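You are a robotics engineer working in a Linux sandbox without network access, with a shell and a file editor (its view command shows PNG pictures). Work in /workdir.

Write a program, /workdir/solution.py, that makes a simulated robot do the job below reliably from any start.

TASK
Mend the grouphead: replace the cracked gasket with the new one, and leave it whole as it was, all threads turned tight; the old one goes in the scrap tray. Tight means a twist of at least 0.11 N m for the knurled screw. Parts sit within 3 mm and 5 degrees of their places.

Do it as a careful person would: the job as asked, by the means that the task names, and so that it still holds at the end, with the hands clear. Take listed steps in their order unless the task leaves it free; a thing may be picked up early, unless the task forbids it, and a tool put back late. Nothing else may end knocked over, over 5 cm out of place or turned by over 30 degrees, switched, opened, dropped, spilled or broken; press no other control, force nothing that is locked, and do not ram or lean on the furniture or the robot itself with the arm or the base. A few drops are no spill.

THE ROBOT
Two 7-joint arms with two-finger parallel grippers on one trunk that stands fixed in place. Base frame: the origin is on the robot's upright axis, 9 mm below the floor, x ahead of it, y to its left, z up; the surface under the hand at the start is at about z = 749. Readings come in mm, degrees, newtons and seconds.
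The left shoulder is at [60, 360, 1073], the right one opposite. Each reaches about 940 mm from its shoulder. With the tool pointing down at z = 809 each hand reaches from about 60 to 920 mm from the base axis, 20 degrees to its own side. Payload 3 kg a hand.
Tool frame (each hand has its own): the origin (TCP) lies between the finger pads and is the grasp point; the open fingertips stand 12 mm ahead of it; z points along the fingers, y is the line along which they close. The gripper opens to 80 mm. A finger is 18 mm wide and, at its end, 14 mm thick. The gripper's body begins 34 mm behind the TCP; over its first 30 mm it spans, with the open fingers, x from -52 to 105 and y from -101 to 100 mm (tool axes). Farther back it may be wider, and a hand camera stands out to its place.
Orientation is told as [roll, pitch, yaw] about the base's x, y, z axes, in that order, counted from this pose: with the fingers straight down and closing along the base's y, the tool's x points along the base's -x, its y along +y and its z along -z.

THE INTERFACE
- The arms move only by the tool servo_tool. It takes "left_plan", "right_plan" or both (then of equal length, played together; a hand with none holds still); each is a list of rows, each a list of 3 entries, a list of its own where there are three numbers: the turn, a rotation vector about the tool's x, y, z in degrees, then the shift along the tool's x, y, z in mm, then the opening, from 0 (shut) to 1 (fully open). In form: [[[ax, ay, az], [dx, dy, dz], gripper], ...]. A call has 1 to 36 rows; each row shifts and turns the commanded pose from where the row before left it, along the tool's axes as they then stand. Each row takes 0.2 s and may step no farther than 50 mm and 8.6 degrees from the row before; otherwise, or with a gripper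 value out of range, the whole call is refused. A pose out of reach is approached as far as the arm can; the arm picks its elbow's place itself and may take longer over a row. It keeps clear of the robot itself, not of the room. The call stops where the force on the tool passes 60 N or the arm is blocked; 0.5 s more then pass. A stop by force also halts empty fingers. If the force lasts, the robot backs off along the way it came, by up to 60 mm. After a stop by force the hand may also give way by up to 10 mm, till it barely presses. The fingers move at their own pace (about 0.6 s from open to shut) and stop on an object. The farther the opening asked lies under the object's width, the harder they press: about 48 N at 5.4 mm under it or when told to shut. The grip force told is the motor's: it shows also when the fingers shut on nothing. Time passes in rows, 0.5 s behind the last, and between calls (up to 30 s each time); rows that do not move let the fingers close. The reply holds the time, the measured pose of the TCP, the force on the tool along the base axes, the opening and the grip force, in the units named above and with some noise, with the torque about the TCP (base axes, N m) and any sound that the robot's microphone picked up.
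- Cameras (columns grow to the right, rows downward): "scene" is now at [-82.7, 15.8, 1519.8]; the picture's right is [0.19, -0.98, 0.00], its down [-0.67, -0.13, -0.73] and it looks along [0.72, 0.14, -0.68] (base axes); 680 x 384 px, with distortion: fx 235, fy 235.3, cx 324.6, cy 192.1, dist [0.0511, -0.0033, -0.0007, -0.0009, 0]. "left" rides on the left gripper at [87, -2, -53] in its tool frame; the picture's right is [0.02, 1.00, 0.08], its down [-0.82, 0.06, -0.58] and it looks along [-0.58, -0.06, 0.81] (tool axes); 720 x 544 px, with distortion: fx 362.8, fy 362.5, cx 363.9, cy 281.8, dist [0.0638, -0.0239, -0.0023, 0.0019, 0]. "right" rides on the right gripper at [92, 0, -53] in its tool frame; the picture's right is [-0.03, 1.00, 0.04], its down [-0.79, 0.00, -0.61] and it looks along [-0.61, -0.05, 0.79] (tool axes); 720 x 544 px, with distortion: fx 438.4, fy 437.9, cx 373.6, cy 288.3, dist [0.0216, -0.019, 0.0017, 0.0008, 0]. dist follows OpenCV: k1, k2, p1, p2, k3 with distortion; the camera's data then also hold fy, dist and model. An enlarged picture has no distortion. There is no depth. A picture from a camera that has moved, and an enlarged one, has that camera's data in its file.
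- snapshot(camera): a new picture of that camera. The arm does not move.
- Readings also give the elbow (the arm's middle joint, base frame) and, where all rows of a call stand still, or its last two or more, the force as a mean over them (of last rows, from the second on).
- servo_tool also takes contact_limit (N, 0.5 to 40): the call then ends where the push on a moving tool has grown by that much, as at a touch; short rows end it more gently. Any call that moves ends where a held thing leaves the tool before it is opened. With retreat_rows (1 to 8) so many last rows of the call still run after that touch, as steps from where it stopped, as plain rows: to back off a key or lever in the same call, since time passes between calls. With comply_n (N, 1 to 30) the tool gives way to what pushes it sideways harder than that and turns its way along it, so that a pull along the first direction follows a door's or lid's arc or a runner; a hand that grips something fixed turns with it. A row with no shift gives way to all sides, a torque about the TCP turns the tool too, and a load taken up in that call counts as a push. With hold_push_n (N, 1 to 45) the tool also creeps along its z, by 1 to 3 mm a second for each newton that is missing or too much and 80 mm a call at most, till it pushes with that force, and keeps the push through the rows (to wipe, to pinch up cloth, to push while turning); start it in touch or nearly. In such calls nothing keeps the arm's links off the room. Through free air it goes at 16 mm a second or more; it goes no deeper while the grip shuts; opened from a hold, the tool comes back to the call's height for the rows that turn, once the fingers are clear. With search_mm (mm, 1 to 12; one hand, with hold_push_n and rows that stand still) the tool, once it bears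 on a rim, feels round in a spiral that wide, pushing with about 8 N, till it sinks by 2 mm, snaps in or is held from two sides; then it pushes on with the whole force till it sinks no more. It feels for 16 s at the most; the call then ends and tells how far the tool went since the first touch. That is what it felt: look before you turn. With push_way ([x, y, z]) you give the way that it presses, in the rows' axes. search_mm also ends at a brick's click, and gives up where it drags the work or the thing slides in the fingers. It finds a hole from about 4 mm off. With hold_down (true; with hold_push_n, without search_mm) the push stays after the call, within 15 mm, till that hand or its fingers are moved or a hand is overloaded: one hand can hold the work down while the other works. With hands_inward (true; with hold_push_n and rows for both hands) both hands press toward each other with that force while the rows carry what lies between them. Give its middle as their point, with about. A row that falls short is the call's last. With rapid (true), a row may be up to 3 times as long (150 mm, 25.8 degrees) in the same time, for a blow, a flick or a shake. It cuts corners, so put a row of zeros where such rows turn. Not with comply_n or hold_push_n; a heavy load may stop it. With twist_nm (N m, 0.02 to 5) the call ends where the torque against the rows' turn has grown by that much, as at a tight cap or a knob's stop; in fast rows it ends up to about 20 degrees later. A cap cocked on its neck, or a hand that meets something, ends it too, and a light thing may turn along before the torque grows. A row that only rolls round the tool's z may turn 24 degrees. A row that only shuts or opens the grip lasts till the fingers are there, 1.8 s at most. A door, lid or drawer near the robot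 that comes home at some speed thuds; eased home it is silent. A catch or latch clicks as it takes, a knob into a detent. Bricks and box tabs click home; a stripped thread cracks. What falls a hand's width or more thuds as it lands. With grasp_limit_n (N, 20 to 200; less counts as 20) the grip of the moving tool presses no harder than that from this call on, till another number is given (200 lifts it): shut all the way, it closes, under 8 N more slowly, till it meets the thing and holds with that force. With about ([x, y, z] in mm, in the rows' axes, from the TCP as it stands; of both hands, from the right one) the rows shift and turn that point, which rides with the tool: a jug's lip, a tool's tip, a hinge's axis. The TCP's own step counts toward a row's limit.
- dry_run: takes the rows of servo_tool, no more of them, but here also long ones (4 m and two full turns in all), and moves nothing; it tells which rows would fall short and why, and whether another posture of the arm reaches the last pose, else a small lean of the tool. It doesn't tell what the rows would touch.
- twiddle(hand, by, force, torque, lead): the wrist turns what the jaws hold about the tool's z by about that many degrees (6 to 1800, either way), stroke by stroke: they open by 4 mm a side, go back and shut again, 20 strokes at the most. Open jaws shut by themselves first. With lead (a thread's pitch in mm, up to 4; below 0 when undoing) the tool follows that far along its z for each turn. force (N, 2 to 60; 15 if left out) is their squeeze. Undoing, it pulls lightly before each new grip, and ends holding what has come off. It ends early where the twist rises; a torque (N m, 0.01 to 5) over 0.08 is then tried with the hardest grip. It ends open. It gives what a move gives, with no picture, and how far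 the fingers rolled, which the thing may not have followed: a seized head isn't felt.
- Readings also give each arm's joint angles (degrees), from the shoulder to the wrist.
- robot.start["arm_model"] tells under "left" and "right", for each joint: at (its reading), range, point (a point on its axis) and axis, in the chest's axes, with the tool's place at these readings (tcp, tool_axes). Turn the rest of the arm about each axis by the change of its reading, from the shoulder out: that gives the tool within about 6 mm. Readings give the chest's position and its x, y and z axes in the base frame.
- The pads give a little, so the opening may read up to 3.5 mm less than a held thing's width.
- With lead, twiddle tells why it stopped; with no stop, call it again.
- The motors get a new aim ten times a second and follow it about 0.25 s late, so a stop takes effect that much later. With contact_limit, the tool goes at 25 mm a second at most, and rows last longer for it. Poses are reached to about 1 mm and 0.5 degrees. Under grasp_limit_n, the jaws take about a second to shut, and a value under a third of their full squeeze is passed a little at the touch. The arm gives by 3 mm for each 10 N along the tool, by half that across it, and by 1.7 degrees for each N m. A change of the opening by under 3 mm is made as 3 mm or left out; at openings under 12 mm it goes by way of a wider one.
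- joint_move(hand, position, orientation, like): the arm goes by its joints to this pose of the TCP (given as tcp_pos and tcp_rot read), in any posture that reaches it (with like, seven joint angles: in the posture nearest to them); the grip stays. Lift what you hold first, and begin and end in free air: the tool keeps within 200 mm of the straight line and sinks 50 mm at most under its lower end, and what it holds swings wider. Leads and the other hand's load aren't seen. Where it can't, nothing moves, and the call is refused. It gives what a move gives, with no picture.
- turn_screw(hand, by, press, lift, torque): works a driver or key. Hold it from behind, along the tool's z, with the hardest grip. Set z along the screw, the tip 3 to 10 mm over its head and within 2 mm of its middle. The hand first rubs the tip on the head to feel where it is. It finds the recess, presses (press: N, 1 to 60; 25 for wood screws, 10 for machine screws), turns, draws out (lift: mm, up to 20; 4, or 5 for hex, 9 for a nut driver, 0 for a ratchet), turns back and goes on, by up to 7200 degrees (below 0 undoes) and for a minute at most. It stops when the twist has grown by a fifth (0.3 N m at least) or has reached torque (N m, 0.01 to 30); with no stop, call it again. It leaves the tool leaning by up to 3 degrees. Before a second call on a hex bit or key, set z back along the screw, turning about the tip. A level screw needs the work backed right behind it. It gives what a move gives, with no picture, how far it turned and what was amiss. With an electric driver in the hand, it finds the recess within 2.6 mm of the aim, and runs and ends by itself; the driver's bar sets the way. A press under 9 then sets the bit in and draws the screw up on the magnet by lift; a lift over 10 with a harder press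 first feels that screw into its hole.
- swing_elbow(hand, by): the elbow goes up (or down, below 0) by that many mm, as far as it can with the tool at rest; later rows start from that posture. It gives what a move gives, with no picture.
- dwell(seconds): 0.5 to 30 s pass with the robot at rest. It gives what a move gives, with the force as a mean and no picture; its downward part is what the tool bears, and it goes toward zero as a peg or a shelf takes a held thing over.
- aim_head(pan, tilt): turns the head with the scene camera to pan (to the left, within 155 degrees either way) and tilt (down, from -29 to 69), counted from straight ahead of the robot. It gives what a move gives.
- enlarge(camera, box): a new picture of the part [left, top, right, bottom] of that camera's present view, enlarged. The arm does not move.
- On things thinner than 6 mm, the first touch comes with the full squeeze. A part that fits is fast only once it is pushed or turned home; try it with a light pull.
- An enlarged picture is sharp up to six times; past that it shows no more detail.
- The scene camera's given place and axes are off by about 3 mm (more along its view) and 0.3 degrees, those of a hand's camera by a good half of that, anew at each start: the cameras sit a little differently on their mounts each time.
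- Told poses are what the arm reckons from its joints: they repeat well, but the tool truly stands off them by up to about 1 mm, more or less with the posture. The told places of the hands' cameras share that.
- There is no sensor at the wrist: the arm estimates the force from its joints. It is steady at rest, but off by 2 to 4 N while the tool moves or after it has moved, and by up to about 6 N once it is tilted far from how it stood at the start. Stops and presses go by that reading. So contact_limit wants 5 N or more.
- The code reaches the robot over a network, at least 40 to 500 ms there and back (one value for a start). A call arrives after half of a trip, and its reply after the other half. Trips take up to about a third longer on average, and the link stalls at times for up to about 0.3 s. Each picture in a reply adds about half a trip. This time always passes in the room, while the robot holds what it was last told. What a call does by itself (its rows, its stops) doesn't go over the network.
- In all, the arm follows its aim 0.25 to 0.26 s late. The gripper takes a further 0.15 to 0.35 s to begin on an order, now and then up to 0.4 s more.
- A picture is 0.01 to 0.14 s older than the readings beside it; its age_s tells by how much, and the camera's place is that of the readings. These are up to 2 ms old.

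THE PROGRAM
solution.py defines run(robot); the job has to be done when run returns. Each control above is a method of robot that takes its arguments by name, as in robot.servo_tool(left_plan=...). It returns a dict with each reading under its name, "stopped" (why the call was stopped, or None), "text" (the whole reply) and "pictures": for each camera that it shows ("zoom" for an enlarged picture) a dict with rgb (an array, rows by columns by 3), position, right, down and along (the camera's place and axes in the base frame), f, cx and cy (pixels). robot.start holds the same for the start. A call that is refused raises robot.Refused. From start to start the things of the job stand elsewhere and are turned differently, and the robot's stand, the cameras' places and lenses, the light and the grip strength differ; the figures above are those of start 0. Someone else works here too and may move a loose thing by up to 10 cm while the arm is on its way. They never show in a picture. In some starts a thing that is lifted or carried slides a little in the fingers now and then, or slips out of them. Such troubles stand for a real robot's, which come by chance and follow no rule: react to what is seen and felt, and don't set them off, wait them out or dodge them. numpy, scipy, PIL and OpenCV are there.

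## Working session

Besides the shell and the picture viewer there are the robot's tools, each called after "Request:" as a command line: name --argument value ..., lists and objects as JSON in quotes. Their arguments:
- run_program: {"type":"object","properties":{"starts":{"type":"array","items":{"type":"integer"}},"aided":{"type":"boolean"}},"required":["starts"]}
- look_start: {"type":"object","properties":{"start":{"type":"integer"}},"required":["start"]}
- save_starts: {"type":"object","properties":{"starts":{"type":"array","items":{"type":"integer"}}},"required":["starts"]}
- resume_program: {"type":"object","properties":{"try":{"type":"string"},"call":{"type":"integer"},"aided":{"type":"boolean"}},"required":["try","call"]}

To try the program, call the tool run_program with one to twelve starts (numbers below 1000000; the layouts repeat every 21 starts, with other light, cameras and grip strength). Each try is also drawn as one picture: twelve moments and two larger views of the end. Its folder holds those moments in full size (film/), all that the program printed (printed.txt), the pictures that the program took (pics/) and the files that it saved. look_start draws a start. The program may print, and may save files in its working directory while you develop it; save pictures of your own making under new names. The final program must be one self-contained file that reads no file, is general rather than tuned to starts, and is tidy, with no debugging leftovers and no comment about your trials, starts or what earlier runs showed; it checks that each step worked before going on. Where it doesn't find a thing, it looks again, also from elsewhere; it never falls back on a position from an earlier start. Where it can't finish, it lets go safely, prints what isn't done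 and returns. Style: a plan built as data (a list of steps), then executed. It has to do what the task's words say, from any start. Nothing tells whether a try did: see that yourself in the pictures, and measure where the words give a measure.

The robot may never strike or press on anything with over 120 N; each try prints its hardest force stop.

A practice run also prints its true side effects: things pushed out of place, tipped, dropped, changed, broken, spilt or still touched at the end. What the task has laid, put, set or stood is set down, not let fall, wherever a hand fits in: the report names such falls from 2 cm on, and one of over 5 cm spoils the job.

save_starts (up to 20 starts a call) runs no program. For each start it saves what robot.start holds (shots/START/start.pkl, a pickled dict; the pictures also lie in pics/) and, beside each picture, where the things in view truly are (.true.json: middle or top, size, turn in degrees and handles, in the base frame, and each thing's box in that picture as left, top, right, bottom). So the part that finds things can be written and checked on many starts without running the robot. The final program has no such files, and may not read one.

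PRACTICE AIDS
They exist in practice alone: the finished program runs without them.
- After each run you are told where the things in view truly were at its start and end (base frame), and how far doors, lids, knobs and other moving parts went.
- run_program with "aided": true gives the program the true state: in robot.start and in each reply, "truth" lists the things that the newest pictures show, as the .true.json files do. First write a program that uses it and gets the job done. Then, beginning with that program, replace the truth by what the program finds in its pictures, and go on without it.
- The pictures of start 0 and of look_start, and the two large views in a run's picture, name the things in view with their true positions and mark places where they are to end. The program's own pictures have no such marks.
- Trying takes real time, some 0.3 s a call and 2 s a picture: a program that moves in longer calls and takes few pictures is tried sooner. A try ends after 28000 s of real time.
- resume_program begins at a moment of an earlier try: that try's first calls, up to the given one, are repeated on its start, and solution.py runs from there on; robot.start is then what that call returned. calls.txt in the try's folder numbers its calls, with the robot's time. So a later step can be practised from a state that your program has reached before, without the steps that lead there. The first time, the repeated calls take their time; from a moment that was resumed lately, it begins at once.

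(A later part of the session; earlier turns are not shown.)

```bash
cd /workdir && cat src/40_job.py | head -420
```

```text
# ---------------------------------------------------------------- the job

@dataclass
class Hold:
    """A gasket in a hand: the side of the tool on which its middle lies (1 for the tool's y), and the tool's lean."""
    arm: Arm
    side: int
    lean: float = 0.0

    @property
    def load(self):
        return np.vstack([LOAD + [0, self.side * GASKET_MIDDLE, 0], FINGERS])

    def pose(self, middle, bottom, yaw, size):
        """The hand's pose for the gasket to lie level at this place."""
        rpy = np.array([0.0, self.lean, yaw])
        axes = tool_axes(rpy)
        wall = at(middle, bottom + WALL_GAP + 3.0) - self.side * size * GASKET_MIDDLE * axes[:, 1]
        return wall - (TIP - 3.0) * axes[:, 2], rpy


class Job:
    def __init__(self, robot):
        self.robot = robot
        self.arms = [Arm(robot, name) for name in SIDE]
        self.bench_z, self.size = BENCH_GUESS, 1.0
        self.bench = self.worker = self.axis = self.yaw = None
        self.screen_at = self.screw_at = self.held = self.old_at = None
        self.screen_laid_at, self.failed_grips = np.full(3, np.inf), []

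    def level(self, height):
        return self.bench_z + self.size * height

    def on_axis(self, height):
        return at(self.axis, self.level(height))

    @property
    def round_head(self):
        """An opening with which the fingers pass the screw's head."""
        return 2 * self.size * HEAD_RADIUS + 12

    # ------------------------------------------------------------ looking

    def survey(self, pan=0.0):
        for arm in self.arms:
            arm.park()
        self.robot.aim_head(pan=pan, tilt=43.0)
        whole = View(self.robot.snapshot(camera="scene")["pictures"]["scene"])
        corners = np.array([at(WORK_MIDDLE + WORK_HALF * [i, j], self.bench_z) for i in (-1, 1) for j in (-1, 1)])
        self.bench = Bench(View(enlarged(self.robot, "scene", whole, corners)), self.bench_z)
        if self.axis is not None:
            self.bench.cap(self.screen_at, 1.5 * self.size * SCREEN_RADIUS, self.screen_at[2] - self.bench_z)
            self.bench.add_fixture(self.axis, self.yaw, self.size)
        if self.screw_at is not None:
            self.bench.add(self.screw_at + HEAD_RADIUS * UP, 1.5 * HEAD_RADIUS)
        return self.bench

    def arm_for(self, point, preferred=None):
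        if preferred and preferred.spare_reach(point + TIP * UP) > 10:
            return preferred
        return max(self.arms, key=lambda arm: arm.spare_reach(point))

    def look_at(self, arm, point, height, radius=None, wrist=0.0):
        pos = arm.within_reach(at(point, max(point[2] + height, self.level(TRAVEL))))
        self.travel(arm, pos, upright(arm.yaw_for(pos, wrist)), FULL_OPEN)
        return arm.look() if radius is None else arm.look(point, radius)

    def screen_near(self, guess, search):
        for wrist in (0.0, -70.0):
            view = self.look_at(self.worker, guess, 50.0 + search, 30.0 + search, wrist)
            found = find_screen(view, guess, self.size, search)
            if found:
                return view, found[0]
        return view, find_upturned_screen(view, guess, self.size, search) if guess[2] < self.level(SEAT) else None

    def see_screen(self):
        """Finds the screen where it was left, or else on and around the grouphead."""
        around = [self.on_axis(SCREEN_HEIGHT) + 130 * heading(angle) for angle in (180.0, 110.0, 250.0, 45.0, 315.0)]
        for guess, search in [(self.screen_at, 15.0), (self.screen_at, 100.0), (self.on_axis(SCREEN_TOP), 60.0),
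                              *((point, 90.0) for point in around)]:
            view, screen = self.screen_near(guess, search)
            if screen and search > 15:
                view, screen = self.screen_near(screen.middle, 15.0)
            if screen:
                for z in map(self.level, (SCREEN_HEIGHT, SCREEN_TOP)):
                    if screen.tilt < 3 and abs(screen.middle[2] - z) < 3.5:
                        screen = Round(at_height(view, screen.middle, z), UP)
                if screen.tilt > 171 and screen.middle[2] < self.bench_z + 3.5:
                    screen = Round(at_height(view, screen.middle, self.bench_z), -UP)
                self.screen_at = screen.middle
                return screen
        raise Failure("the screen is nowhere to be seen")

    def beside_body(self, point):
        return point[2] < self.level(CLAMP_TOP) and apart(point, self.axis) < self.size * BODY_RADIUS + 50

    def screw_near(self, guess):
        """Looks from three sides, none of them across the grouphead."""
        wrists = (-140.0, 80.0, -20.0)
        if self.beside_body(guess):
            yaws = bearing(self.axis - guess) + np.array([-55.0, 0.0, 55.0])
            wrists = np.clip(self.worker.wrist_for(guess, yaws), *WRIST_RANGE)
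        views = [self.look_at(self.worker, guess, 60.0, 45.0, wrist) for wrist in wrists]
        return find_screw(views, guess, self.size, 25.0)

    def screw_places(self):
        """Where the screw may be: where it was left, around that, on the grouphead, anywhere on the bench."""
        yield self.screw_at
        lying = self.level(HEAD_RADIUS)
        for guess, search in ((at(self.screw_at, lying), 110.0), (self.on_axis(SCREEN_TOP + HEAD_RADIUS), 35.0)):
            for wrist in (0.0, -150.0):
                view = self.look_at(self.worker, guess, 150.0, wrist=wrist)
                yield from screw_marks(view, guess, self.size, search)[:2]
        yield from screw_marks(self.survey().view, at(WORK_MIDDLE, lying), self.size, WORK_HALF)

    def see_screw(self):
        for place in self.screw_places():
            screw = self.screw_near(place)
            if screw:
                self.screw_at = screw.middle
                return screw
        raise Failure("the screw is nowhere to be seen")

    def see_post(self):
        """Measures the axis anew on the bare post."""
        guess = self.on_axis(POST_TOP)
        marks = [find_post(self.look_at(self.worker, guess, 55.0, 45.0, wrist), guess, self.size)
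                 for wrist in (-90.0, 90.0)]
        marks = [mark for mark in marks if mark is not None]
        if marks:
            self.axis = at(np.mean(marks, 0), self.bench_z)

    def in_seat(self, colour):
        """Whether a gasket of this colour lies level on the seat. The rim hides its outer wall."""
        place = self.on_axis(SEAT + GASKET_HEIGHT / 2)
        for wrist in (0.0, -150.0):
            view = self.look_at(self.worker, place, 115.0, 50.0, wrist)
            gasket, share = fit_walls(view, colour(view), Round(place, UP), self.size, GASKET_WALLS[1:])
            offset = gasket.middle - place
            if share > 0.5 and gasket.tilt < 7.5 and np.hypot(*offset[:2]) < 3.5 and -9.0 < offset[2] < 3.5:
                return True
        return False

    def see_gasket(self, colour, preferred, hint=None):
        """Finds a loose gasket, by the head camera and then from close by. Gives the hand that looked, too."""
        for pan, wrist in ((0.0, 0.0), (12.0, -70.0), (-12.0, 60.0)):
            view = self.survey(pan).view
            lying = self.level(GASKET_HEIGHT / 2)
            marks = ring_marks(view, colour(view), at(WORK_MIDDLE, lying), self.size, WORK_HALF)
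            for mark in ([] if hint is None else [at(hint, lying)]) + marks + [self.on_axis(SEAT)]:
                arm = self.arm_for(mark, preferred)
                gasket = find_gasket(self.look_at(arm, mark, 150.0, wrist=wrist), colour, mark, self.size, 110.0)
                if gasket:
                    arm = self.arm_for(gasket.middle, preferred)
                    close = self.look_at(arm, gasket.middle, 90.0, 70.0, wrist)
                    gasket = find_gasket(close, colour, gasket.middle, self.size, 25.0)
                if gasket:
                    if gasket.tilt < 6 and gasket.middle[2] < lying + 12:
                        gasket = Round(at_height(close, gasket.middle, lying), UP)
                    self.bench.cap(gasket.middle, 46.0 * self.size, max(0.0, gasket.middle[2] - lying))
                    return arm, gasket
        raise Failure("the gasket is nowhere to be seen")

    def see_tray(self, preferred):
        for pan, wrist in ((0.0, 0.0), (12.0, -70.0), (-12.0, 60.0)):
            tray = self.survey(pan).tray
            if tray:
                arm = self.arm_for(tray.middle, preferred)
                view = self.look_at(arm, tray.middle, 170.0, wrist=wrist)
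                tray = find_tray(view, tray.middle, 110.0)
                if tray:
                    return arm, tray, view
        raise Failure("the scrap tray is nowhere to be seen")

    # ------------------------------------------------------------ moving

    def travel(self, arm, pos, rpy, opening):
        """Brings an empty hand to a pose in free air, over the top of all things."""
        for other in self.arms:
            if other is not arm:
                other.park()
        if apart(arm.pos, arm.shoulder) < 420:
            arm.unfold(pos)
        if apart(arm.pos, pos) > 3 or np.abs(wrap(arm.rpy - rpy)).max() > 3:
            height = max(pos[2], self.level(TRAVEL))
            arm.rise(self.level(TRAVEL))
            if not arm.go(arm.within_reach(at(pos, height), rpy, 0.0), rpy) and "force" in arm.stopped:
                raise Failure("the hand met something on its way")
        else:
            arm.rise(pos[2])
        if abs(arm.width - opening) > 2:
            arm.grip(opening)
        if np.linalg.norm(arm.aim_pos - pos) > 1.5:
            arm.go(pos, rpy, 10.0, 10.0 if pos[2] < self.level(TRAVEL) - 1 else None)

    def pose_costs(self, arm, poses, outline):
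        """How awkward each pose is: crowded by things, like a grip that failed, or far out."""
        costs = np.zeros(len(poses))
        for height, weight in ((self.bench.height, 0.5), (self.bench.fixture, 8.0)):
            lowest = self.bench.lowest([(pos, tool_axes(rpy)) for pos, rpy in poses], outline, height)
            crowding = np.maximum(lowest - [pos[2] for pos, _ in poses], 0)
            costs += 40 * (crowding > 0) + weight * crowding
        for bad_pos, bad_rpy in self.failed_grips:
            costs += [80 * (apart(pos, bad_pos) < 25 and abs(wrap(rpy[2] - bad_rpy[2])) < 35) for pos, rpy in poses]
        reach = np.array([arm.spare_reach(pos, rpy) for pos, rpy in poses])
        wrist = np.array([arm.wrist_for(pos, rpy[2]) for pos, rpy in poses])
        costs += 10 * np.maximum(6 - reach, 0) - 0.5 * np.minimum(reach, 25) + 0.03 * np.abs(wrist - arm.wrist)
        return np.where((reach > -7) & (wrist >= WRIST_RANGE[0]) & (wrist <= WRIST_RANGE[1]), costs, np.inf)

    def best_pose(self, arm, poses, outline, costs=0.0):
        """The index of the least awkward pose, or None if all are out of reach."""
        costs = costs + self.pose_costs(arm, poses, outline)
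        return int(costs.argmin()) if np.isfinite(costs.min()) else None

    def grip_across(self, part, pos, rpy, radius):
        """Grips a round part across its diameter, and notes how it lies in the hand."""
        arm, width = self.worker, 2 * self.size * radius
        self.travel(arm, pos - 24 * tool_axes(rpy)[:, 2], rpy, width + 13)
        arm.go(pos, rpy, 3.0, 6.0)
        if arm.pos[2] < pos[2] + 4 and abs(arm.grip(0.0, 28) - width) < 3.8:
            self.held = part.moved(arm.axes.T, -arm.axes.T @ arm.pos)
            return True
        arm.grip(width + 13)
        self.failed_grips.append((pos, rpy))
        return False

    def resting_pose(self, place, rpy, profile):
        """The hand's pose for the held part to touch down with the lower end of its axis over this place."""
        part = self.held.moved(tool_axes(rpy), np.zeros(3))
        lowest = part.circles(self.size * profile)[:, 2].min()
        return place - at(part.middle + self.size * profile[-1, 1] * part.normal, lowest), rpy

    def carry(self, arm, pos, rpy, load):
        """Takes a held part to just above a place, keeping as low as the things between allow."""
        held = arm.width
        way = [(arm.aim_pos, arm.aim_axes)] + arm.way_to(at(pos, arm.aim_pos[2]), rpy, 18.0)
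        floor = self.bench.lowest(way, np.vstack([HAND_BODY, load]), self.bench.height) + 3.0
        floor = ndimage.maximum_filter1d(np.maximum(floor, self.bench_z + TIP + 18), 3)
        floor[0] = max(floor[0], arm.pos[2] + 14)
        steps = np.arange(len(way))
        heights = np.max(floor - 14.0 * np.abs(steps[:, None] - steps), 1)
        return arm.holding and arm.go(at(arm.aim_pos, heights[0]), step=10.0) and arm.width > held - 3.5 \
            and arm.follow([(at(p, z), axes) for (p, axes), z in zip(way, heights)][1:]) and arm.width > held - 3.5

    def let_go(self, arm):
        arm.grip(arm.width + 9.0)
        arm.go(arm.aim_pos - 25 * arm.aim_axes[:, 2], step=8.0)

    def deliver(self, arm, pos, rpy, load):
        """Carries a held part to a pose, lowers it till it touches and lets go. False if it did not get there."""
        if not self.carry(arm, pos, rpy, load) or not arm.go(pos + 6 * UP, rpy, 4.0, 7.0):
            return False
        if not arm.feel(pos - 8 * UP, rpy, 5.0) or not arm.holding or arm.pos[2] > pos[2] + 5:
            return False
        self.let_go(arm)
        return True

    def put_down(self, arm):
        """Sets whatever the hand still holds down right below it."""
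        if arm.holding:
            arm.go(at(arm.pos, self.bench_z + TIP), None, 3.0, 6.0)
            self.let_go(arm)

    def spot_aside(self, outward):
        """A free place for the working hand, by this angle outside the line from the grouphead to its shoulder."""
        arm = self.worker
        wish = self.axis + 200 * heading(bearing(arm.shoulder - self.axis) - outward * arm.side)
        return self.bench.free_spot(wish, [arm])

    def spot_between_hands(self):
        return self.bench.free_spot(at([self.axis[0] - 190, 0], self.bench_z), self.arms)

    # ------------------------------------------------------------ the screw

    def feel_head(self):
        """How far the screw's head, or what lies on the axis in its stead, stands above its place when tight."""
        rpy, seated = upright(self.yaw), self.on_axis(SCREEN_TOP + HEAD_HEIGHT) + TIP * UP
        self.travel(self.worker, seated + (self.size * THREAD_LENGTH + 6) * UP, rpy, 3.0)
        self.worker.feel(seated - 5 * UP, rpy, 5.0)
        return self.worker.pos[2] - seated[2]

    def straddle_head(self, rise):
        rpy, pos = upright(self.yaw), self.on_axis(SCREEN_TOP + HEAD_HEIGHT / 2) + (rise + SCREW_GRIP) * UP
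        self.travel(self.worker, pos + 11 * UP, rpy, self.round_head)
        self.worker.go(pos, rpy, 3.0, 6.0)

    def twiddle(self, by, **options):
        self.worker.take(self.robot.twiddle(hand=self.worker.name, by=by, **options))
        self.worker.opening = self.worker.width
        return self.worker.stopped

    def turn_home(self):
        """Turns the screw on by small steps. Gives the twist borne, over what the wrist reads when turning freely."""
        arm, readings = self.worker, []

        def step(angle=2.5):
            arm.play([[[0, 0, angle / 2], [0, 0, 0], arm.opening / FULL_OPEN]] * 2)
            return arm.twist

        step(-30.0)
        free = np.mean([step() for _ in range(14)][2:])
        arm.grip(0.0)
        while len(readings) < 5 or len(readings) < 20 and np.mean(readings[-5:]) < TWIST_AIM:
            readings.append(step() - free)
        held = arm.holding
        arm.grip(self.round_head)
        return held * np.convolve(readings, np.ones(5) / 5, "valid").max()

    def drag_screw_out(self, screw):
        """Draws the screw away from the grouphead's body, under the lower edge of the leaning fingertips."""
        arm, outward, poses = self.worker, bearing(screw.middle - self.axis), []
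        for lean, yaw in ((40.0, outward), (-LEAN_BACK, outward + 180.0)):
            rpy = np.array([0.0, lean, yaw])
            nearest = self.size * BODY_RADIUS + FINGER_WIDE * np.cos(np.radians(lean)) + 1.0
            edge = at(self.axis + max(apart(screw.middle, self.axis) - 1.5, nearest) * heading(outward),
                      screw.middle[2] + self.size * SCREW_TIP + 3.0)
            poses.append((edge - tool_axes(rpy) @ [-np.sign(lean) * FINGER_WIDE / 2, 0.0, TIP], rpy))
        pos, rpy = poses[self.best_pose(arm, poses, HAND_BODY) or 0]
        for aim in pos + HEAD_RADIUS * heading(outward + np.array([90.0, -90.0])):
            before = aim - 25 * tool_axes(rpy)[:, 2]
            self.travel(arm, before, rpy, 3.0)
            if arm.go(aim, rpy, 2.0, 5.0) and arm.feel(aim - 16 * UP, rpy, 5.0):
                arm.go(arm.pos - 1.5 * UP, rpy, 1.0)
                arm.go(arm.aim_pos + 45 * heading(outward), rpy, 3.0, 15.0)
                self.screw_at = at(screw.middle + 30 * heading(outward), self.level(HEAD_RADIUS))
                return
            arm.go(before, rpy, 5.0)

    def pick_screw(self, screw):
        """Grips the screw across its head, in a way that lets the hand turn a fallen screw a stage toward upright.

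        Gives the tilt at which the screw can then be set down, or None if the grip failed.
        """
        arm, along = self.worker, bearing(screw.normal)
        tilt = 0.0 if screw.tilt < 62 else max(SCREW_PROPPED, screw.tilt - LEAN_MOST - LEAN_BACK)
        lean = min(0.0, LEAN_MOST + tilt - screw.tilt)
        if screw.tilt in (0, 180):
            ways = [([0.0, lean, self.yaw + turn], -tilt, 0.1 * abs(turn)) for turn in range(-180, 180, 30)]
        else:
            ways = [([0.0, lean, along + 180], -tilt, 0.0), (upright(along), screw.tilt, 30.0)]
        poses = [(screw.middle - SCREW_GRIP * tool_axes(rpy)[:, 2], np.array(rpy)) for rpy, _, _ in ways]
        best = self.best_pose(arm, poses, HAND_BODY, np.array([cost for _, _, cost in ways]))
        if best is None:
            raise Failure("the screw lies out of reach")
        if self.grip_across(screw, *poses[best], HEAD_RADIUS):
            return ways[best][1]
        if self.beside_body(screw.middle):
            self.drag_screw_out(screw)
        return None

    def screw_in_hand(self):
        """Looks how the screw now sits in the fingers."""
        arm = self.worker
        guess = self.held.moved(arm.axes, arm.pos)
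        screw = find_head(arm.look(guess.middle, 28.0), guess, self.size) or guess
        self.held = screw.moved(arm.axes.T, -arm.axes.T @ arm.pos)
        return screw

    def lean_for(self, tilt, yaw):
        """The hand's orientation that gives the held screw this tilt."""
        return np.array([0.0, wrap(tilt - facing(FINGERS_DOWN @ self.held.normal, 0.0)[1]), yaw])

    def set_screw_aside(self, tilt):
        """Sets the held screw down at this tilt, turned so that there is room for the next grip."""
        arm, spot = self.worker, self.spot_aside(40.0)
        yaws = [arm.yaw_for(spot, wrist) for wrist in (0.0, 45.0, 90.0, -90.0, -135.0, -180.0)]
        poses = [self.resting_pose(spot, self.lean_for(tilt, yaw), SCREW_PROFILE) for yaw in yaws]
        next_grips = [(spot + (HEAD_RADIUS + SCREW_GRIP) * UP, upright(yaw + 180.0 * (tilt > 0))) for yaw in yaws]
        pos, rpy = poses[self.best_pose(arm, poses, HAND_BODY, self.pose_costs(arm, next_grips, HAND_BODY)) or 0]
        if self.carry(arm, pos, rpy, SCREW_LOAD):
            if tilt == 0:
                self.screw_in_hand()
                pos, rpy = self.resting_pose(spot, self.lean_for(tilt, rpy[2]), SCREW_PROFILE)
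            arm.go(pos + 5 * UP, rpy, 3.0, 6.0)
            arm.feel(pos - 5 * UP, rpy, 5.0)
            self.screw_at = arm.pos + arm.axes @ self.held.middle
            self.let_go(arm)
        else:
            self.put_down(arm)
            self.screw_at = at(arm.pos, self.level(HEAD_RADIUS))

    def insert_screw(self):
        """Puts the held screw's tip into the hole; a touch beside the hole tells how deep it has to sink."""
        arm, hole, rpy = self.worker, self.screen_at, upright(self.yaw)
        if not self.carry(arm, hole, rpy, SCREW_LOAD):
            return False
        above = arm.aim_pos[2]
        for shift in NUDGES[:7]:
            view = arm.look(hole, 42.0)
            found = find_screen(view, hole, self.size)
            hole = at_height(view, found[0].middle, hole[2]) if found else hole
            if not arm.holding or self.screw_in_hand().tilt > 6 or apart(hole, self.axis) > 2.5:
                return False
            pos, _ = self.resting_pose(at(0.7 * hole + 0.3 * self.axis + shift, hole[2]), rpy, SCREW_PROFILE)
            depths = []
            for aim in (pos + 7.0 * self.size * heading(self.yaw + 90), pos):
                arm.go(at(arm.aim_pos, max(arm.aim_pos[2], pos[2] + 4)), None, 2.0)
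                arm.settle(aim + 4 * UP, rpy)
                arm.go(aim - 8 * UP, rpy, 0.7, 5.0)
                depths.append(pos[2] - arm.pos[2])
            if arm.holding and depths[1] > max(depths[0], -1.0) + 1.2:
                self.screw_at = arm.pos - SCREW_GRIP * UP
                self.let_go(arm)
                return True
            arm.go(at(arm.pos, above), rpy, 4.0)
        return False

    # ------------------------------------------------------------ the gaskets

    def pull_gasket(self, side):
        """Grips the gasket in the seat at a notch, with one finger in the narrow gap between it and the post."""
        arm, hold = self.worker, Hold(self.worker, side)
        pos, rpy = hold.pose(self.axis, self.level(SEAT), self.yaw, self.size)
        notch = heading(self.yaw - 90.0 * side)
        self.travel(arm, at(pos + notch, self.level(POST_TOP) + TIP + 5), rpy, SEAT_OPENING)
        for outward in (0.8, -0.2, 1.8, -1.2):
            arm.go(at(pos + outward * notch, arm.pos[2] + 2), rpy, 2.0)
            arm.feel(pos + outward * notch, rpy, 8.0)
            if arm.pos[2] < pos[2] + 3:
                return hold if self.grip_wall(arm) else None
```

```bash
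cd /workdir && sed -n 420,749p src/40_job.py
```

```text
                return hold if self.grip_wall(arm) else None
        return None

    def grip_wall(self, arm):
        if abs(arm.grip(0.0, 30) - self.size * (GASKET_OUTER - GASKET_INNER)) < 3.5:
            return True
        arm.grip(SEAT_OPENING)
        return False

    def pick_gasket(self, gasket, holds):
        """Grips a loose gasket by its wall in the easiest of these ways. None if that did not work."""
        arm, bottom = holds[0].arm, gasket.middle[2] - self.size * GASKET_HEIGHT / 2
        choices = [(hold, yaw) for hold in holds for yaw in np.arange(0.0, 360.0, 10.0)]
        rises = [self.size * GASKET_MIDDLE * gasket.spokes(yaw - 90.0 * hold.side)[2] for hold, yaw in choices]
        poses = [hold.pose(gasket.middle, bottom + rise, yaw, self.size) for (hold, yaw), rise in zip(choices, rises)]
        opening = SEAT_OPENING + 2 if apart(gasket.middle, self.axis) < 8 else WALL_OPENING
        fingers = [[0.0, side * (opening / 2 + FINGER_THICK), TIP - 3.0] for side in (-1, 1)]
        best = self.best_pose(arm, poses, np.vstack([HAND_BODY, fingers]), np.array([h.lean for h, _ in choices]))
        if best is None:
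            raise Failure("the gasket lies out of reach")
        pos, rpy = poses[best]
        self.travel(arm, pos + 16 * UP, rpy, opening)
        if arm.feel(pos - (10 if gasket.tilt < 6 else 2) * UP, rpy):
            arm.go(at(pos, arm.pos[2] + WALL_GAP - 0.05 * rpy[1]), rpy)
        if arm.pos[2] < pos[2] + 5 and self.grip_wall(arm):
            return choices[best][0]
        self.failed_grips.append(poses[best])
        return None

    def lay_gasket(self, hold, places, bottom):
        """Sets the held gasket down at the easiest of these places, each a middle and a yaw of the hand."""
        poses = [hold.pose(middle, bottom, yaw, self.size) for middle, yaw in places]
        best = self.best_pose(hold.arm, poses, HAND_BODY)
        return best is not None and self.deliver(hold.arm, *poses[best], hold.load)

    def lay_between_hands(self, hold):
        spot = self.spot_between_hands()
        if self.lay_gasket(hold, [(spot, yaw) for yaw in np.arange(0.0, 360.0, 10.0)], self.bench_z):
            return spot
        self.put_down(hold.arm)
        return hold.arm.pos

    def lay_in_tray(self, hold, tray):
        corners = tray.bearing + np.arange(45.0, 360.0, 90.0)
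        places = [(tray.middle - 4 * heading(corner), corner + 90.0 * hold.side) for corner in corners]
        return self.lay_gasket(hold, places, self.bench_z + TRAY_FLOOR)

    def leave_seat(self):
        """Lets the gasket go and draws the inner finger up along the post, where it cannot drag the gasket along."""
        arm, rpy = self.worker, upright(self.yaw)
        notch = heading(self.yaw + 90.0 * arm.side)
        arm.opening = SEAT_OPENING
        arm.go(arm.aim_pos + 0.4 * notch, rpy, 0.1)
        arm.opening = SEAT_OPENING + 4
        beside_post = self.axis + (self.size * POST_RADIUS + FINGER_THICK + arm.opening / 2) * notch
        arm.go(at(beside_post, arm.pos[2] + 3), rpy, 0.7)
        arm.go(at(beside_post, arm.pos[2] + 27), rpy, 3.0)

    def insert_gasket(self, hold):
        """Lowers the held gasket into the seat, feeling round wherever it lands on the rim."""
        arm = hold.arm
        pos, rpy = hold.pose(self.axis, self.level(SEAT), self.yaw, self.size)
        if not self.carry(arm, pos, rpy, hold.load):
            return False
        place = self.on_axis(SEAT + GASKET_HEIGHT / 2)
        expected = place + arm.pos - pos
        view = arm.look(expected, 55.0)
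        gasket, share = fit_walls(view, redness(view), Round(expected, UP), self.size, GASKET_WALLS)
        if share < 0.35 or gasket.tilt > 5:
            return False
        post = find_post(view, self.on_axis(POST_TOP), self.size)
        pos = arm.pos + at(place if post is None else post, place[2]) - gasket.middle
        for shift in NUDGES:
            arm.settle(pos + shift + 20 * UP, rpy)
            arm.feel(pos + shift - 5 * UP, rpy, 7.0)
            if not arm.holding:
                break
            if arm.pos[2] < pos[2] + 3.0:
                self.leave_seat()
                return True
            arm.go(at(arm.pos, pos[2] + 20), rpy, 5.0)
        return False

    # ------------------------------------------------------------ the screen

    def pick_screen(self, screen):
        """Grips the screen by its upper edge; if it has not moved, in the way that it was set down."""
        if screen.tilt < 90:
            normal, radius, height = screen.normal, SCREEN_RADIUS, SCREEN_GRIP
        else:
            normal, radius, height = -screen.normal, FLANGE_RADIUS, self.size * SCREEN_HEIGHT + FLANGE_GRIP
        turns = np.arange(-180.0, 180.0, 180.0 if apart(screen.middle, self.axis) < 15 else 15.0)
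        poses = [(screen.middle + height * normal, facing(normal, self.yaw + turn)) for turn in turns]
        fingers = [[0.0, side * (radius + 14), TIP - 2.0] for side in (-1, 1)]
        costs = (3.0 if apart(screen.middle, self.screen_laid_at) < 5 else 0.2) * np.abs(turns)
        best = self.best_pose(self.worker, poses, np.vstack([HAND_BODY, fingers]), costs)
        if best is None:
            raise Failure("the screen lies out of reach")
        return self.grip_across(screen, *poses[best], radius)

    def turn_screen_over(self):
        """Offers the held, upturned screen to the other hand, which takes it by its top. Gives the hand that has it."""
        giver, taker = sorted(self.arms, key=lambda arm: arm is not self.worker)
        giver.rise(self.level(TRAVEL))
        for arm, gap in ((giver, 0.0), (taker, 110.0)):
            arm.unfold(arm.shoulder + heading(0.0))
            arm.swing(MEETING + [0.0, arm.side * gap, 0.0], [-90.0 * arm.side, 45.0 * arm.side, 0.0])
        screen = self.held.moved(giver.axes, giver.pos)
        taker.grip(FULL_OPEN)
        taker.go(screen.middle + 30 * screen.normal, step=15.0)
        taken = taker.go(screen.middle + SCREEN_GRIP * screen.normal, None, 3.0, 8.0) \
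            and abs(taker.grip(0.0, 28) - 2 * self.size * SCREEN_RADIUS) < 3.8
        holder, other = (taker, giver) if taken else (giver, taker)
        self.held = screen.moved(holder.axes.T, -holder.axes.T @ holder.pos)
        other.grip(FULL_OPEN)
        other.go(other.aim_pos - 110 * other.aim_axes[:, 2], step=12.0)
        other.unfold(other.shoulder + heading(0.0))
        other.park()
        holder.unfold(holder.shoulder + heading(0.0))
        return holder

    def lay_screen_aside(self):
        if self.held.normal[2] > 0:
            arm, spot = self.turn_screen_over(), self.spot_between_hands()
        else:
            arm, spot = self.worker, self.spot_aside(10.0)
        self.deliver(arm, *self.resting_pose(spot, upright(self.yaw), SCREEN_PROFILE), LOAD)
        self.put_down(arm)
        self.screen_at = self.screen_laid_at = at(arm.pos, self.level(SCREEN_HEIGHT))

    def place_screen(self):
        arm, rpy, place = self.worker, upright(self.yaw), self.on_axis(SCREEN_TOP)
        if self.held.normal[2] > 0 or not self.carry(arm, place, rpy, LOAD):
            return False
        expected = arm.pos - SCREEN_GRIP * UP
        found = find_screen(arm.look(expected, 40.0), expected, self.size)
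        if found and found[0].tilt > 6:
            return False
        pos = place + arm.pos - (found[0].middle if found else expected)
        arm.settle(pos + 5 * UP, rpy)
        arm.feel(pos - 4 * UP, rpy)
        self.let_go(arm)
        self.screen_at = place
        return True

    # ------------------------------------------------------------ the steps

    def find_grouphead(self):
        for pan in (0.0, 15.0, -15.0):
            for mark in self.survey(pan).fixture_marks():
                self.worker = self.arm_for(mark)
                _, screen = self.screen_near(at(mark, self.level(SCREEN_TOP)), 50.0)
                if screen:
                    self.worker, self.screen_at = self.arm_for(screen.middle), screen.middle
                    return
        raise Failure("the grouphead is nowhere to be seen")

    def sight_screen(self, guess, stations):
        arm, sightings = self.worker, []
        for wrist, height in stations:
            pos = arm.within_reach(guess + height * UP, spare=4.0)
            self.travel(arm, pos, upright(arm.yaw_for(pos, wrist)), FULL_OPEN)
            view = arm.look(guess, 42.0)
            found = find_screen(view, guess, self.size)
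            if found:
                sightings.append((view, *found[1:]))
        if len(sightings) < 2:
            raise Failure("the group screen cannot be measured")
        return sightings

    def measure_grouphead(self):
        """Views from all round give the axis, the size and the camera's error; a touch gives the height."""
        arm = self.worker
        sightings = self.sight_screen(self.screen_at, ((0, 130), (-80, 90), (-165, 60)))
        arm.mount_error, top, self.size = calibrate(sightings, self.screen_at)
        rpy = upright(arm.rpy[2])
        self.travel(arm, top + (TIP + 14) * UP, rpy, self.round_head)
        if not arm.feel(top + (TIP - 12) * UP, rpy, 5.0):
            raise Failure("the group screen is not where it was seen")
        top = at(top, arm.pos[2] - TIP)
        sightings += self.sight_screen(top, ((-165, 20), (-90, 20), (90, 20), (0, 20)))
        arm.mount_error, top, self.size = calibrate(sightings, top, height_doubt=0.05)
        self.bench_z = top[2] - self.size * SCREEN_TOP
        self.axis, self.screen_at = at(top, self.bench_z), top
        self.yaw = plate_bearing(self.look_at(arm, top, 130.0), self.on_axis(PLATE_TOP))

    def undo_screw(self):
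        self.survey()
        for _ in range(9):
            self.straddle_head(self.feel_head())
            if "come off" in self.twiddle(-1800, force=40, lead=-0.85 * self.size * THREAD_PITCH):
                self.worker.opening, self.held = 0.0, Round(SCREW_GRIP * UP, -UP)
                return
        raise Failure("the screw does not come out of its thread")

    def stand_screw_aside(self):
        self.set_screw_aside(0.0)
        for _ in range(4):
            screw = self.see_screw()
            if screw.middle[2] < self.level(SEAT):
                return
            if screw.tilt == 0 and apart(screw.middle, self.axis) < 2.5:
                self.undo_screw()
                self.set_screw_aside(0.0)
            elif (tilt := self.pick_screw(screw)) is not None:
                self.set_screw_aside(tilt)
        raise Failure("the screw does not come off the grouphead")

    def remove_screen(self):
        for _ in range(5):
            self.survey()
            screen = self.see_screen()
            if screen.tilt == 0 and screen.middle[2] < self.level(SEAT):
                return
            if self.pick_screen(screen):
                self.lay_screen_aside()
        raise Failure("the screen does not come off")

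    def remove_gasket(self):
        for side in [-self.worker.side, self.worker.side] * 3:
            arm, tray, _ = self.see_tray(self.worker)
            self.see_post()
            hold = self.pull_gasket(side)
            if hold and arm is hold.arm and self.lay_in_tray(hold, tray):
                self.old_at = tray.middle
            elif hold:
                self.old_at = self.lay_between_hands(hold)
            if self.old_at is not None and not self.in_seat(darkness):
                return
        raise Failure("the cracked gasket does not come out")

    def scrap_gasket(self):
        for _ in range(7):
            tray_arm, tray, view = self.see_tray(self.worker)
            gasket = find_gasket(view, darkness, at(tray.middle, self.level(GASKET_HEIGHT)), self.size, 40.0)
            if gasket and gasket.tilt < 8 and tray.room_at(gasket.middle) > 0.75 * self.size * GASKET_OUTER:
                return
            arm, gasket = self.see_gasket(darkness, tray_arm, self.old_at)
            hold = self.pick_gasket(gasket, [Hold(arm, side, lean) for side in (1, -1) for lean in LEANS])
            if hold and not (arm is tray_arm and self.lay_in_tray(hold, tray)):
                self.old_at = self.lay_between_hands(hold)
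        raise Failure("the cracked gasket does not get into the scrap tray")

    def fit_gasket(self):
        self.see_post()
        for _ in range(8):
            arm, gasket = self.see_gasket(redness, self.worker)
            direct = arm is self.worker and arm.spare_reach(gasket.middle + TIP * UP) > 10 and gasket.tilt < 4
            holds = [Hold(arm, -arm.side)] if direct else [Hold(arm, side, lean) for side in (1, -1) for lean in LEANS]
            hold = self.pick_gasket(gasket, holds)
            if hold and direct:
                self.insert_gasket(hold)
            if arm.holding:
                self.lay_between_hands(hold)
            elif self.in_seat(redness):
                return
        raise Failure("the new gasket does not go into its seat")

    def refit_screen(self):
        for _ in range(6):
            screen = self.see_screen()
            if screen.tilt == 0 and np.linalg.norm(screen.middle - self.on_axis(SCREEN_TOP)) < 1.6:
                return
            self.see_post()
            self.survey()
            if self.pick_screen(self.see_screen()) and not self.place_screen():
                self.lay_screen_aside()
        raise Failure("the screen does not go back into its place")

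    def refit_screw(self):
        for _ in range(24):
            self.refit_screen()
            self.survey()
            screw = self.see_screw()
            tilt = self.pick_screw(screw)
            if tilt is None:
                continue
            if screw.tilt > 0 or not self.insert_screw():
                self.set_screw_aside(tilt)
            elif self.feel_head() > 3.0:
                return
        raise Failure("the screw does not go back into its hole")

    def tighten_screw(self):
        rise = self.feel_head()
        for _ in range(12):
            self.straddle_head(rise)
            stopped = self.twiddle(1800, force=20, lead=0.95 * self.size * THREAD_PITCH, torque=TWIST_LEAST)
            before, rise = rise, self.feel_head()
            if rise < -2.5 or "nothing" in stopped:
                self.refit_screw()
                rise = self.feel_head()
            elif rise < 1.5 and (stopped or before - rise < 0.6):
                self.straddle_head(rise)
                if self.turn_home() > TWIST_LEAST:
                    return
        raise Failure("the screw does not come tight")

    def clear_hands(self):
        for arm in self.arms:
            self.put_down(arm)
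            arm.park()


PLAN = [
    ("find the grouphead", Job.find_grouphead),
    ("measure the grouphead", Job.measure_grouphead),
    ("undo the knurled screw", Job.undo_screw),
    ("stand the screw aside", Job.stand_screw_aside),
    ("lift off the screen", Job.remove_screen),
    ("take out the cracked gasket", Job.remove_gasket),
    ("put the cracked gasket in the scrap tray", Job.scrap_gasket),
    ("fit the new gasket", Job.fit_gasket),
    ("put back the screen", Job.refit_screen),
    ("put back the screw", Job.refit_screw),
    ("turn the screw tight", Job.tighten_screw),
    ("clear the hands", Job.clear_hands),
]


def run(robot):
    job = Job(robot)
    for number, (name, step) in enumerate(PLAN):
        try:
            step(job)
        except (Failure, ValueError, robot.Refused) as trouble:
            print(f"Stopped: {trouble}. Not done: {'; '.join(name for name, _ in PLAN[number:])}.")
            job.clear_hands()
            return
        print(f"Done: {name}.")
```

```bash
cd /workdir && cat src/30_arm.py; cat src/10_base.py
```

```text
# ---------------------------------------------------------------- the arms

def enlarged(robot, camera, view, points):
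    """A new picture of the part of the camera's view that holds these points."""
    size = np.array(view.rgb.shape[1::-1], float)
    pixels = np.clip(view.project(points), 0, size)
    low, high = pixels.min(0), pixels.max(0)
    half = size / 2 * np.clip(((high - low) / size).max(), 1 / 6, 1.0)
    middle = np.clip((low + high) / 2, half, size - half)
    box = [int(v) for v in (*np.ceil(middle - half), *np.floor(middle + half))]
    return robot.enlarge(camera=camera, box=box)["pictures"]["zoom"]


class Arm:
    """One arm, moved by poses in the base frame, with its gripper and its camera."""

    def __init__(self, robot, name):
        self.robot, self.name, self.side = robot, name, SIDE[name]
        self.shoulder = SHOULDER * [1, self.side, 1]
        self.mount_error = np.zeros(6)
        self.take(robot.dwell(seconds=0.5))
        self.opening = min(self.width, FULL_OPEN)
        self.first_picture = robot.snapshot(camera=name)["pictures"][name]
        self.first_pose = self.pos, self.axes

    def take(self, reply, aim=None):
        """Stores a reply's readings. Rows start from the commanded pose, which is tracked here as the aim."""
        self.stopped = reply["stopped"] or ""
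        self.pos = np.array(reply[self.name + "_tcp_pos"], float)
        self.rpy = np.array(reply[self.name + "_tcp_rot"], float)
        self.axes = tool_axes(self.rpy)
        self.width = float(reply[self.name + "_width"])
        self.force = np.array(reply[self.name + "_wrist_force"], float)
        self.twist = float(reply[self.name + "_moment"][2])
        self.wrist = float(reply[self.name + "_joint angles"][6])
        if aim is None or self.stopped or np.linalg.norm(aim[0] - self.pos) > 3.0:
            self.aim_pos, self.aim_axes = self.pos, self.axes
        else:
            lag = Rotation.from_matrix(aim[1].T @ self.axes).as_rotvec()
            share = 1.0 if np.degrees(np.linalg.norm(lag)) > 2.0 else 0.3
            self.aim_pos = aim[0] + share * (self.pos - aim[0])
            self.aim_axes = aim[1] @ Rotation.from_rotvec(share * lag).as_matrix()

    @property
    def holding(self):
        return self.opening == 0 and self.width > 2.0

    def spare_reach(self, pos, rpy=(0, 0, 0)):
        along = tool_axes(rpy)[:, 2]
        offset = np.asarray(pos) - WRIST_BEHIND * along - self.shoulder
        axial = offset @ along
        radial = np.linalg.norm(offset - axial[..., None] * along, axis=-1)
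        return ARM_SPAN - np.hypot(axial, radial - WRIST_ASIDE)

    def within_reach(self, pos, rpy=(0, 0, 0), spare=12.0):
        """The point, drawn toward the shoulder as far as needed."""
        pos = np.array(pos, float)
        while self.spare_reach(pos, rpy) < spare:
            pos -= 2.0 * heading(bearing(pos - self.shoulder))
        return pos

    def stretched(self, pos, rpy):
        """The pose, with the tool leaning outward by up to three degrees where the arm's reach ends."""
        lean = np.clip(1.0 - self.spare_reach(pos, rpy) / 3, 0.0, 3.0) * heading(bearing(pos - self.shoulder) - 90.0)
        return pos, Rotation.from_rotvec(lean, degrees=True).as_matrix() @ tool_axes(rpy)

    def wrist_for(self, pos, yaw):
        middle = np.mean(WRIST_RANGE)
        return middle + wrap(self.side * (yaw - bearing(pos - self.shoulder)) - middle)

    def yaw_for(self, pos, wrist):
        return bearing(pos - self.shoulder) + self.side * wrist

    def play(self, rows, aim=None, **options):
        self.take(self.robot.servo_tool(**{self.name + "_plan": rows}, **options), aim)
        if "left the tool" in self.stopped:
            print(f"A part slipped out of the {self.name} hand.")

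    def way_to(self, pos, rpy, step):
        """Poses along the straight line to this one, turning the way that the wrist allows."""
        start, pos = self.aim_pos, np.asarray(pos, float)
        first = Rotation.from_matrix(self.aim_axes @ FINGERS_DOWN).as_euler("xyz", degrees=True)
        near = self.yaw_for(start, self.wrist)
        first[2] = near + wrap(first[2] - near)
        last = first if rpy is None else np.array([rpy[0], rpy[1], self.yaw_for(pos, self.wrist_for(pos, rpy[2]))])
        count = int(max(np.linalg.norm(pos - start) / step, np.abs(last - first).sum() / 7.0)) + 1
        way = [(start + t * (pos - start), first + t * (last - first)) for t in np.arange(1, count + 1) / count]
        spare = min(self.spare_reach(start, first), self.spare_reach(pos, last), 10.0) - 1.0
        return [self.stretched(self.within_reach(point, angles, spare), angles) for point, angles in way]

    def follow(self, way, touch=None):
        """False if the move was stopped or fell short; with touch, that force stops it."""
        for part in (way[i:i + 36] for i in range(0, len(way), 36)):
            rows, (pos, axes) = [], (self.aim_pos, self.aim_axes)
            for next_pos, next_axes in part:
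                rows.append([Rotation.from_matrix(axes.T @ next_axes).as_rotvec(degrees=True).tolist(),
                             (axes.T @ (next_pos - pos)).tolist(), self.opening / FULL_OPEN])
                pos, axes = next_pos, next_axes
            self.play(rows, part[-1], **({"contact_limit": touch} if touch else {}))
            if self.stopped or np.linalg.norm(self.pos - pos) > 6.0:
                return False
        return True

    def go(self, pos, rpy=None, step=40.0, touch=None):
        return self.follow(self.way_to(pos, rpy, step), touch)

    def settle(self, pos, rpy):
        """Goes slowly to a pose near by, and makes up for what the arm misses it by."""
        for _ in range(4):
            if not self.go(pos, rpy, 3.0) or apart(self.pos, pos) < 0.45:
                return

    def feel(self, pos, rpy, force=6.0):
        """Creeps toward the pose. True if something was touched on the way."""
        return not self.go(pos, rpy, 1.5, force)

    def grip(self, opening, force=200):
        self.opening = min(opening, FULL_OPEN)
        rows = [[[0, 0, 0], [0, 0, 0], self.opening / FULL_OPEN]] * 2
        self.play(rows, (self.aim_pos, self.aim_axes), grasp_limit_n=force)
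        return self.width

    def rise(self, z):
        if self.pos[2] < z - 2:
            self.go(self.within_reach(at(self.aim_pos, z), self.rpy, 0.0), step=25.0)

    def park(self):
        if np.linalg.norm(self.pos - PARK * [1, self.side, 1]) > 10:
            self.rise(PARK[2] - 100)
            self.go(PARK * [1, self.side, 1], upright(0.0))

    def swing(self, pos, rpy, **options):
        self.take(self.robot.joint_move(hand=self.name, position=pos.tolist(), orientation=rpy, **options))

    def unfold(self, toward):
        """Takes the arm out by its joints, so that it works with the elbow up and no joint near its end."""
        angle = bearing(toward - self.shoulder)
        with suppress(self.robot.Refused):
            self.swing(at(self.shoulder + 560 * heading(angle), PARK[2] - 60), [0.0, 0.0, angle],
                       like=[-self.side * angle, 15, 0, 120, 0, 45, 0])

    def look(self, middle=None, radius=50.0):
        """A picture from the hand, enlarged to a level disc if one is given."""
        if middle is None:
            return View(self.robot.snapshot(camera=self.name)["pictures"][self.name], self.mount_error)
        now = View(self.first_picture, self.mount_error)
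        turned = self.axes @ self.first_pose[1].T
        now.position, now.axes = self.pos + turned @ (now.position - self.first_pose[0]), turned @ now.axes
        rim = middle + radius * heading(np.arange(0.0, 360.0, 30.0))
        return View(enlarged(self.robot, self.name, now, rim), self.mount_error)


"""Replace the cracked gasket of an espresso grouphead.

The knurled screw and the group screen wait on the bench while the gaskets are changed. The gaskets are taken by their
wall, at one of the two notches in the grouphead's rim. Where one hand cannot reach both ends of a way, the gasket is
laid on the bench between the hands. Lengths are in mm, angles in degrees, forces in N and twists in N m.
"""
from contextlib import suppress
from dataclasses import dataclass

import cv2
import numpy as np
from scipy import ndimage, optimize, sparse, spatial
from scipy.spatial.transform import Rotation

# The robot.
SIDE = {"left": 1, "right": -1}
SHOULDER = np.array([60.0, 360.0, 1073.0])
ARM_SPAN, WRIST_BEHIND, WRIST_ASIDE = 718.0, 207.0, 88.0
WRIST_RANGE = (-195.0, 105.0)
PARK, MEETING = np.array([400.0, 520.0, 1030.0]), np.array([540.0, 0.0, 980.0])
FINGERS_DOWN = np.diag([-1.0, 1.0, -1.0])
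TIP, FINGER_THICK, FINGER_WIDE, FULL_OPEN = 12.4, 14.2, 18.0, 80.0
UP = np.array([0.0, 0.0, 1.0])
HAND_BODY = np.array([[x, y, -31.0] for x in np.linspace(-52, 105, 10) for y in np.linspace(-101, 101, 13)
                      if x < 55 or abs(y) < 70] + [[-55, y, z] for y in (-60, 0, 60) for z in range(-190, -50, 20)])
LOAD = np.array([[x, y, TIP + 4] for x in range(-39, 40, 13) for y in range(-39, 40, 13) if np.hypot(x, y) < 42])
FINGERS = LOAD * [0.5, 0.6, 1.0]
SCREW_LOAD = FINGERS + 16 * UP

# The bench: the part of it that is searched, and the scrap tray.
WORK_MIDDLE, WORK_HALF, BENCH_GUESS = np.array([740.0, 0.0]), np.array([250.0, 580.0]), 745.0
TRAY_HEIGHT, TRAY_WALL, TRAY_FLOOR = 27.0, 4.0, 4.0

# The grouphead's proportions. Its actual size is measured as a factor on them; heights count from the bench.
PERFORATION_RADII = 11.5 + 2.6 * np.arange(6)
SCREEN_TOP, SCREEN_HEIGHT, SCREEN_RADIUS, FLANGE_RADIUS = 72.0, 15.2, 27.8, 30.3
SCREEN_PROFILE = np.array([[SCREEN_RADIUS, 0.0], [FLANGE_RADIUS, -SCREEN_HEIGHT]])
HEAD_RADIUS, HEAD_HEIGHT, SCREW_TIP, THREAD_LENGTH, THREAD_PITCH = 9.0, 10.0, 14.0, 7.3, 1.0
HEAD_FACE = 8.1
HEAD_PROFILE = np.array([[HEAD_FACE, 5.0], [8.9, 4.2], [8.9, -4.2], [HEAD_FACE, -5.0]])
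SHANK_PROFILE = np.array([[2.6, 0.0], [2.6, -13.0], [1.9, -SCREW_TIP]])
SCREW_PROFILE, SCREW_PROPPED = np.vstack([HEAD_PROFILE, SHANK_PROFILE]), 53.0
POST_TOP, POST_RADIUS, POST_FACE, BORE_RADIUS = 70.0, 11.0, 9.0, 2.7
SEAT, BODY_RADIUS, NECK_LENGTH = 48.2, 46.0, 70.0
PLATE_TOP, PLATE_HALF, CLAMP_TOP, CLAMP_RADIUS = 8.0, 87.0, 36.0, 66.0
GASKET_OUTER, GASKET_INNER, GASKET_HEIGHT = 36.3, 28.6, 8.6
GASKET_MIDDLE = (GASKET_OUTER + GASKET_INNER) / 2

# Round walls: whether they face out or in, their lower and upper radius, and half their height.
GASKET_WALLS = np.array([[1, GASKET_OUTER, GASKET_OUTER, 4.0], [-1, GASKET_INNER, GASKET_INNER, 4.0]])
UPTURNED_SCREEN_WALLS = np.array([[1, SCREEN_RADIUS, FLANGE_RADIUS, SCREEN_HEIGHT / 2]])

# The way of working.
TRAVEL, SCREEN_GRIP, FLANGE_GRIP, SCREW_GRIP, TWIST_AIM, TWIST_LEAST = 125.0, 1.5, 5.0, 9.4, 0.3, 0.15
WALL_OPENING, SEAT_OPENING, WALL_GAP = 24.0, 12.0, 2.3
LEAN_MOST, LEAN_BACK = 50.0, 29.0
LEANS = (0.0, 8.0, 16.0, 24.0, 32.0)
NUDGES = [np.zeros(3)] + [radius * np.array([np.cos(angle), np.sin(angle), 0.0])
                          for radius in (1.3, 2.6) for angle in np.radians([180, 0, 240, 60, 120, 300])]


class Failure(Exception):
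    """A step cannot be completed."""


# ---------------------------------------------------------------- geometry

def at(xy, z):
    return np.array([xy[0], xy[1], z], float)


def heading(angle):
    a = np.radians(angle)
    return np.stack([np.cos(a), np.sin(a), np.zeros_like(a)], -1)


def bearing(v):
    return float(np.degrees(np.arctan2(v[1], v[0])))


def wrap(angle, period=360.0):
    return (angle + period / 2) % period - period / 2


def apart(a, b):
    """Distance seen from above."""
    return float(np.hypot(a[0] - b[0], a[1] - b[1]))


def tool_axes(rpy):
    return Rotation.from_euler("xyz", rpy, degrees=True).as_matrix() @ FINGERS_DOWN


def upright(yaw):
    return np.array([0.0, 0.0, yaw])


def facing(normal, yaw):
    """The orientation in which the fingers point against this normal."""
    ahead, aside = heading(yaw + np.array([0.0, 90.0])) @ normal
    return np.array([-np.degrees(np.arcsin(aside)), np.degrees(np.arctan2(ahead, normal[2])), yaw])


def disc(radius):
    size = 2 * int(round(radius)) + 1
    return cv2.getStructuringElement(cv2.MORPH_ELLIPSE, (size, size))


@dataclass
class Round:
    """Where a round part is: a point on its axis, and the axis."""
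    middle: np.ndarray
    normal: np.ndarray

    @property
    def tilt(self):
        return float(np.degrees(np.arccos(np.clip(self.normal[2], -1, 1))))

    def moved(self, axes, shift):
        return Round(axes @ self.middle + shift, axes @ self.normal)

    def spokes(self, angles):
        level = heading(np.asarray(angles, float))
        spokes = level - (level @ self.normal)[..., None] * self.normal
        return spokes / np.linalg.norm(spokes, axis=-1, keepdims=True)

    def circles(self, profile):
        """Points on circles round the axis, each given by its radius and its height over the middle."""
        turn = heading(np.arange(0.0, 360.0, 10.0))[:, :2] @ np.linalg.svd(self.normal[None])[2][1:]
        return np.vstack([self.middle + radius * turn + height * self.normal for radius, height in profile])


@dataclass
class Tray:
    middle: np.ndarray
    bearing: float
    width: float

    def room_at(self, point):
        """How far inside the nearest wall the point lies."""
        offsets = heading(self.bearing + np.array([0, 90])) @ (point - self.middle)
        return self.width / 2 - TRAY_WALL - np.abs(offsets).max()


class Grid:
    """A level raster: rows run along the base's x, columns along its y."""

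    def __init__(self, middle, half, cell):
        self.cell, self.z = cell, middle[2]
        count = np.round(np.broadcast_to(half, 2) / cell).astype(int)
        self.corner = np.asarray(middle[:2], float) - count * cell
        self.shape = tuple(2 * count + 1)

    def point(self, index):
        xy = self.corner + np.asarray(index, float) * self.cell
        return np.concatenate([xy, np.full(xy.shape[:-1] + (1,), self.z)], -1)

    def points(self):
        return self.point(np.moveaxis(np.indices(self.shape), 0, -1))

    def index(self, points):
        ij = np.round((np.asarray(points)[..., :2] - self.corner) / self.cell).astype(int)
        return tuple(np.moveaxis(np.clip(ij, 0, np.array(self.shape) - 1), -1, 0))

    def peaks(self, score, least, spacing, count):
        """The points of the highest scores that lie well apart, the best first."""
        score, points, found = np.array(score, float), self.points(), []
        while len(found) < count and score.max() > least:
            found.append(points.reshape(-1, 3)[score.argmax()])
            score[np.linalg.norm(points - found[-1], axis=-1) < spacing] = -np.inf
        return found


class View:
    """A picture with its camera; mount_error is a shift and a turn of the camera in its own axes."""

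    def __init__(self, picture, mount_error=np.zeros(6)):
        self.picture = picture
        self.rgb = np.asarray(picture["rgb"])
        told = np.array([picture["right"], picture["down"], picture["along"]], float).T
        self.position = np.asarray(picture["position"], float) + told @ mount_error[:3]
        self.axes = told @ Rotation.from_rotvec(mount_error[3:], degrees=True).as_matrix()
        self.focal = np.array([picture["f"], picture.get("fy", picture["f"])], float)
        self.middle = np.array([picture["cx"], picture["cy"]], float)
        self.dist = np.asarray(picture.get("dist", np.zeros(5)), float)

    def distort(self, xy):
        k1, k2, p1, p2, k3 = self.dist
        x, y = xy[..., 0], xy[..., 1]
        r2 = np.minimum(x * x + y * y, 3.0)
        gain = 1 + r2 * (k1 + r2 * (k2 + r2 * k3))
        return np.stack([x * gain + 2 * p1 * x * y + p2 * (r2 + 2 * x * x),
                         y * gain + 2 * p2 * x * y + p1 * (r2 + 2 * y * y)], -1)

    def project(self, points):
        local = (np.asarray(points) - self.position) @ self.axes
        return self.distort(local[..., :2] / np.maximum(local[..., 2:], 1.0)) * self.focal + self.middle

    def rays(self, pixels):
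        seen = (np.asarray(pixels, float) - self.middle) / self.focal
        xy = seen
        for _ in range(5 if self.dist.any() else 0):
            xy = xy + seen - self.distort(xy)
        return np.concatenate([xy, np.ones_like(xy[..., :1])], -1) @ self.axes.T

    def sees(self, points):
        pixels = self.project(points)
        return np.all((pixels >= 1) & (pixels <= np.array(self.rgb.shape[1::-1]) - 2), -1)

    def sample(self, points, image=None):
        """The picture's values (or those of an image made from it) at a two-dimensional array of points."""
        image = self.rgb if image is None else image
        pixels = np.clip(self.project(points), -1e4, 1e4).astype(np.float32)
        return cv2.remap(np.asarray(image, np.float32), pixels[..., 0], pixels[..., 1], cv2.INTER_LINEAR,
                         borderMode=cv2.BORDER_REPLICATE)
```

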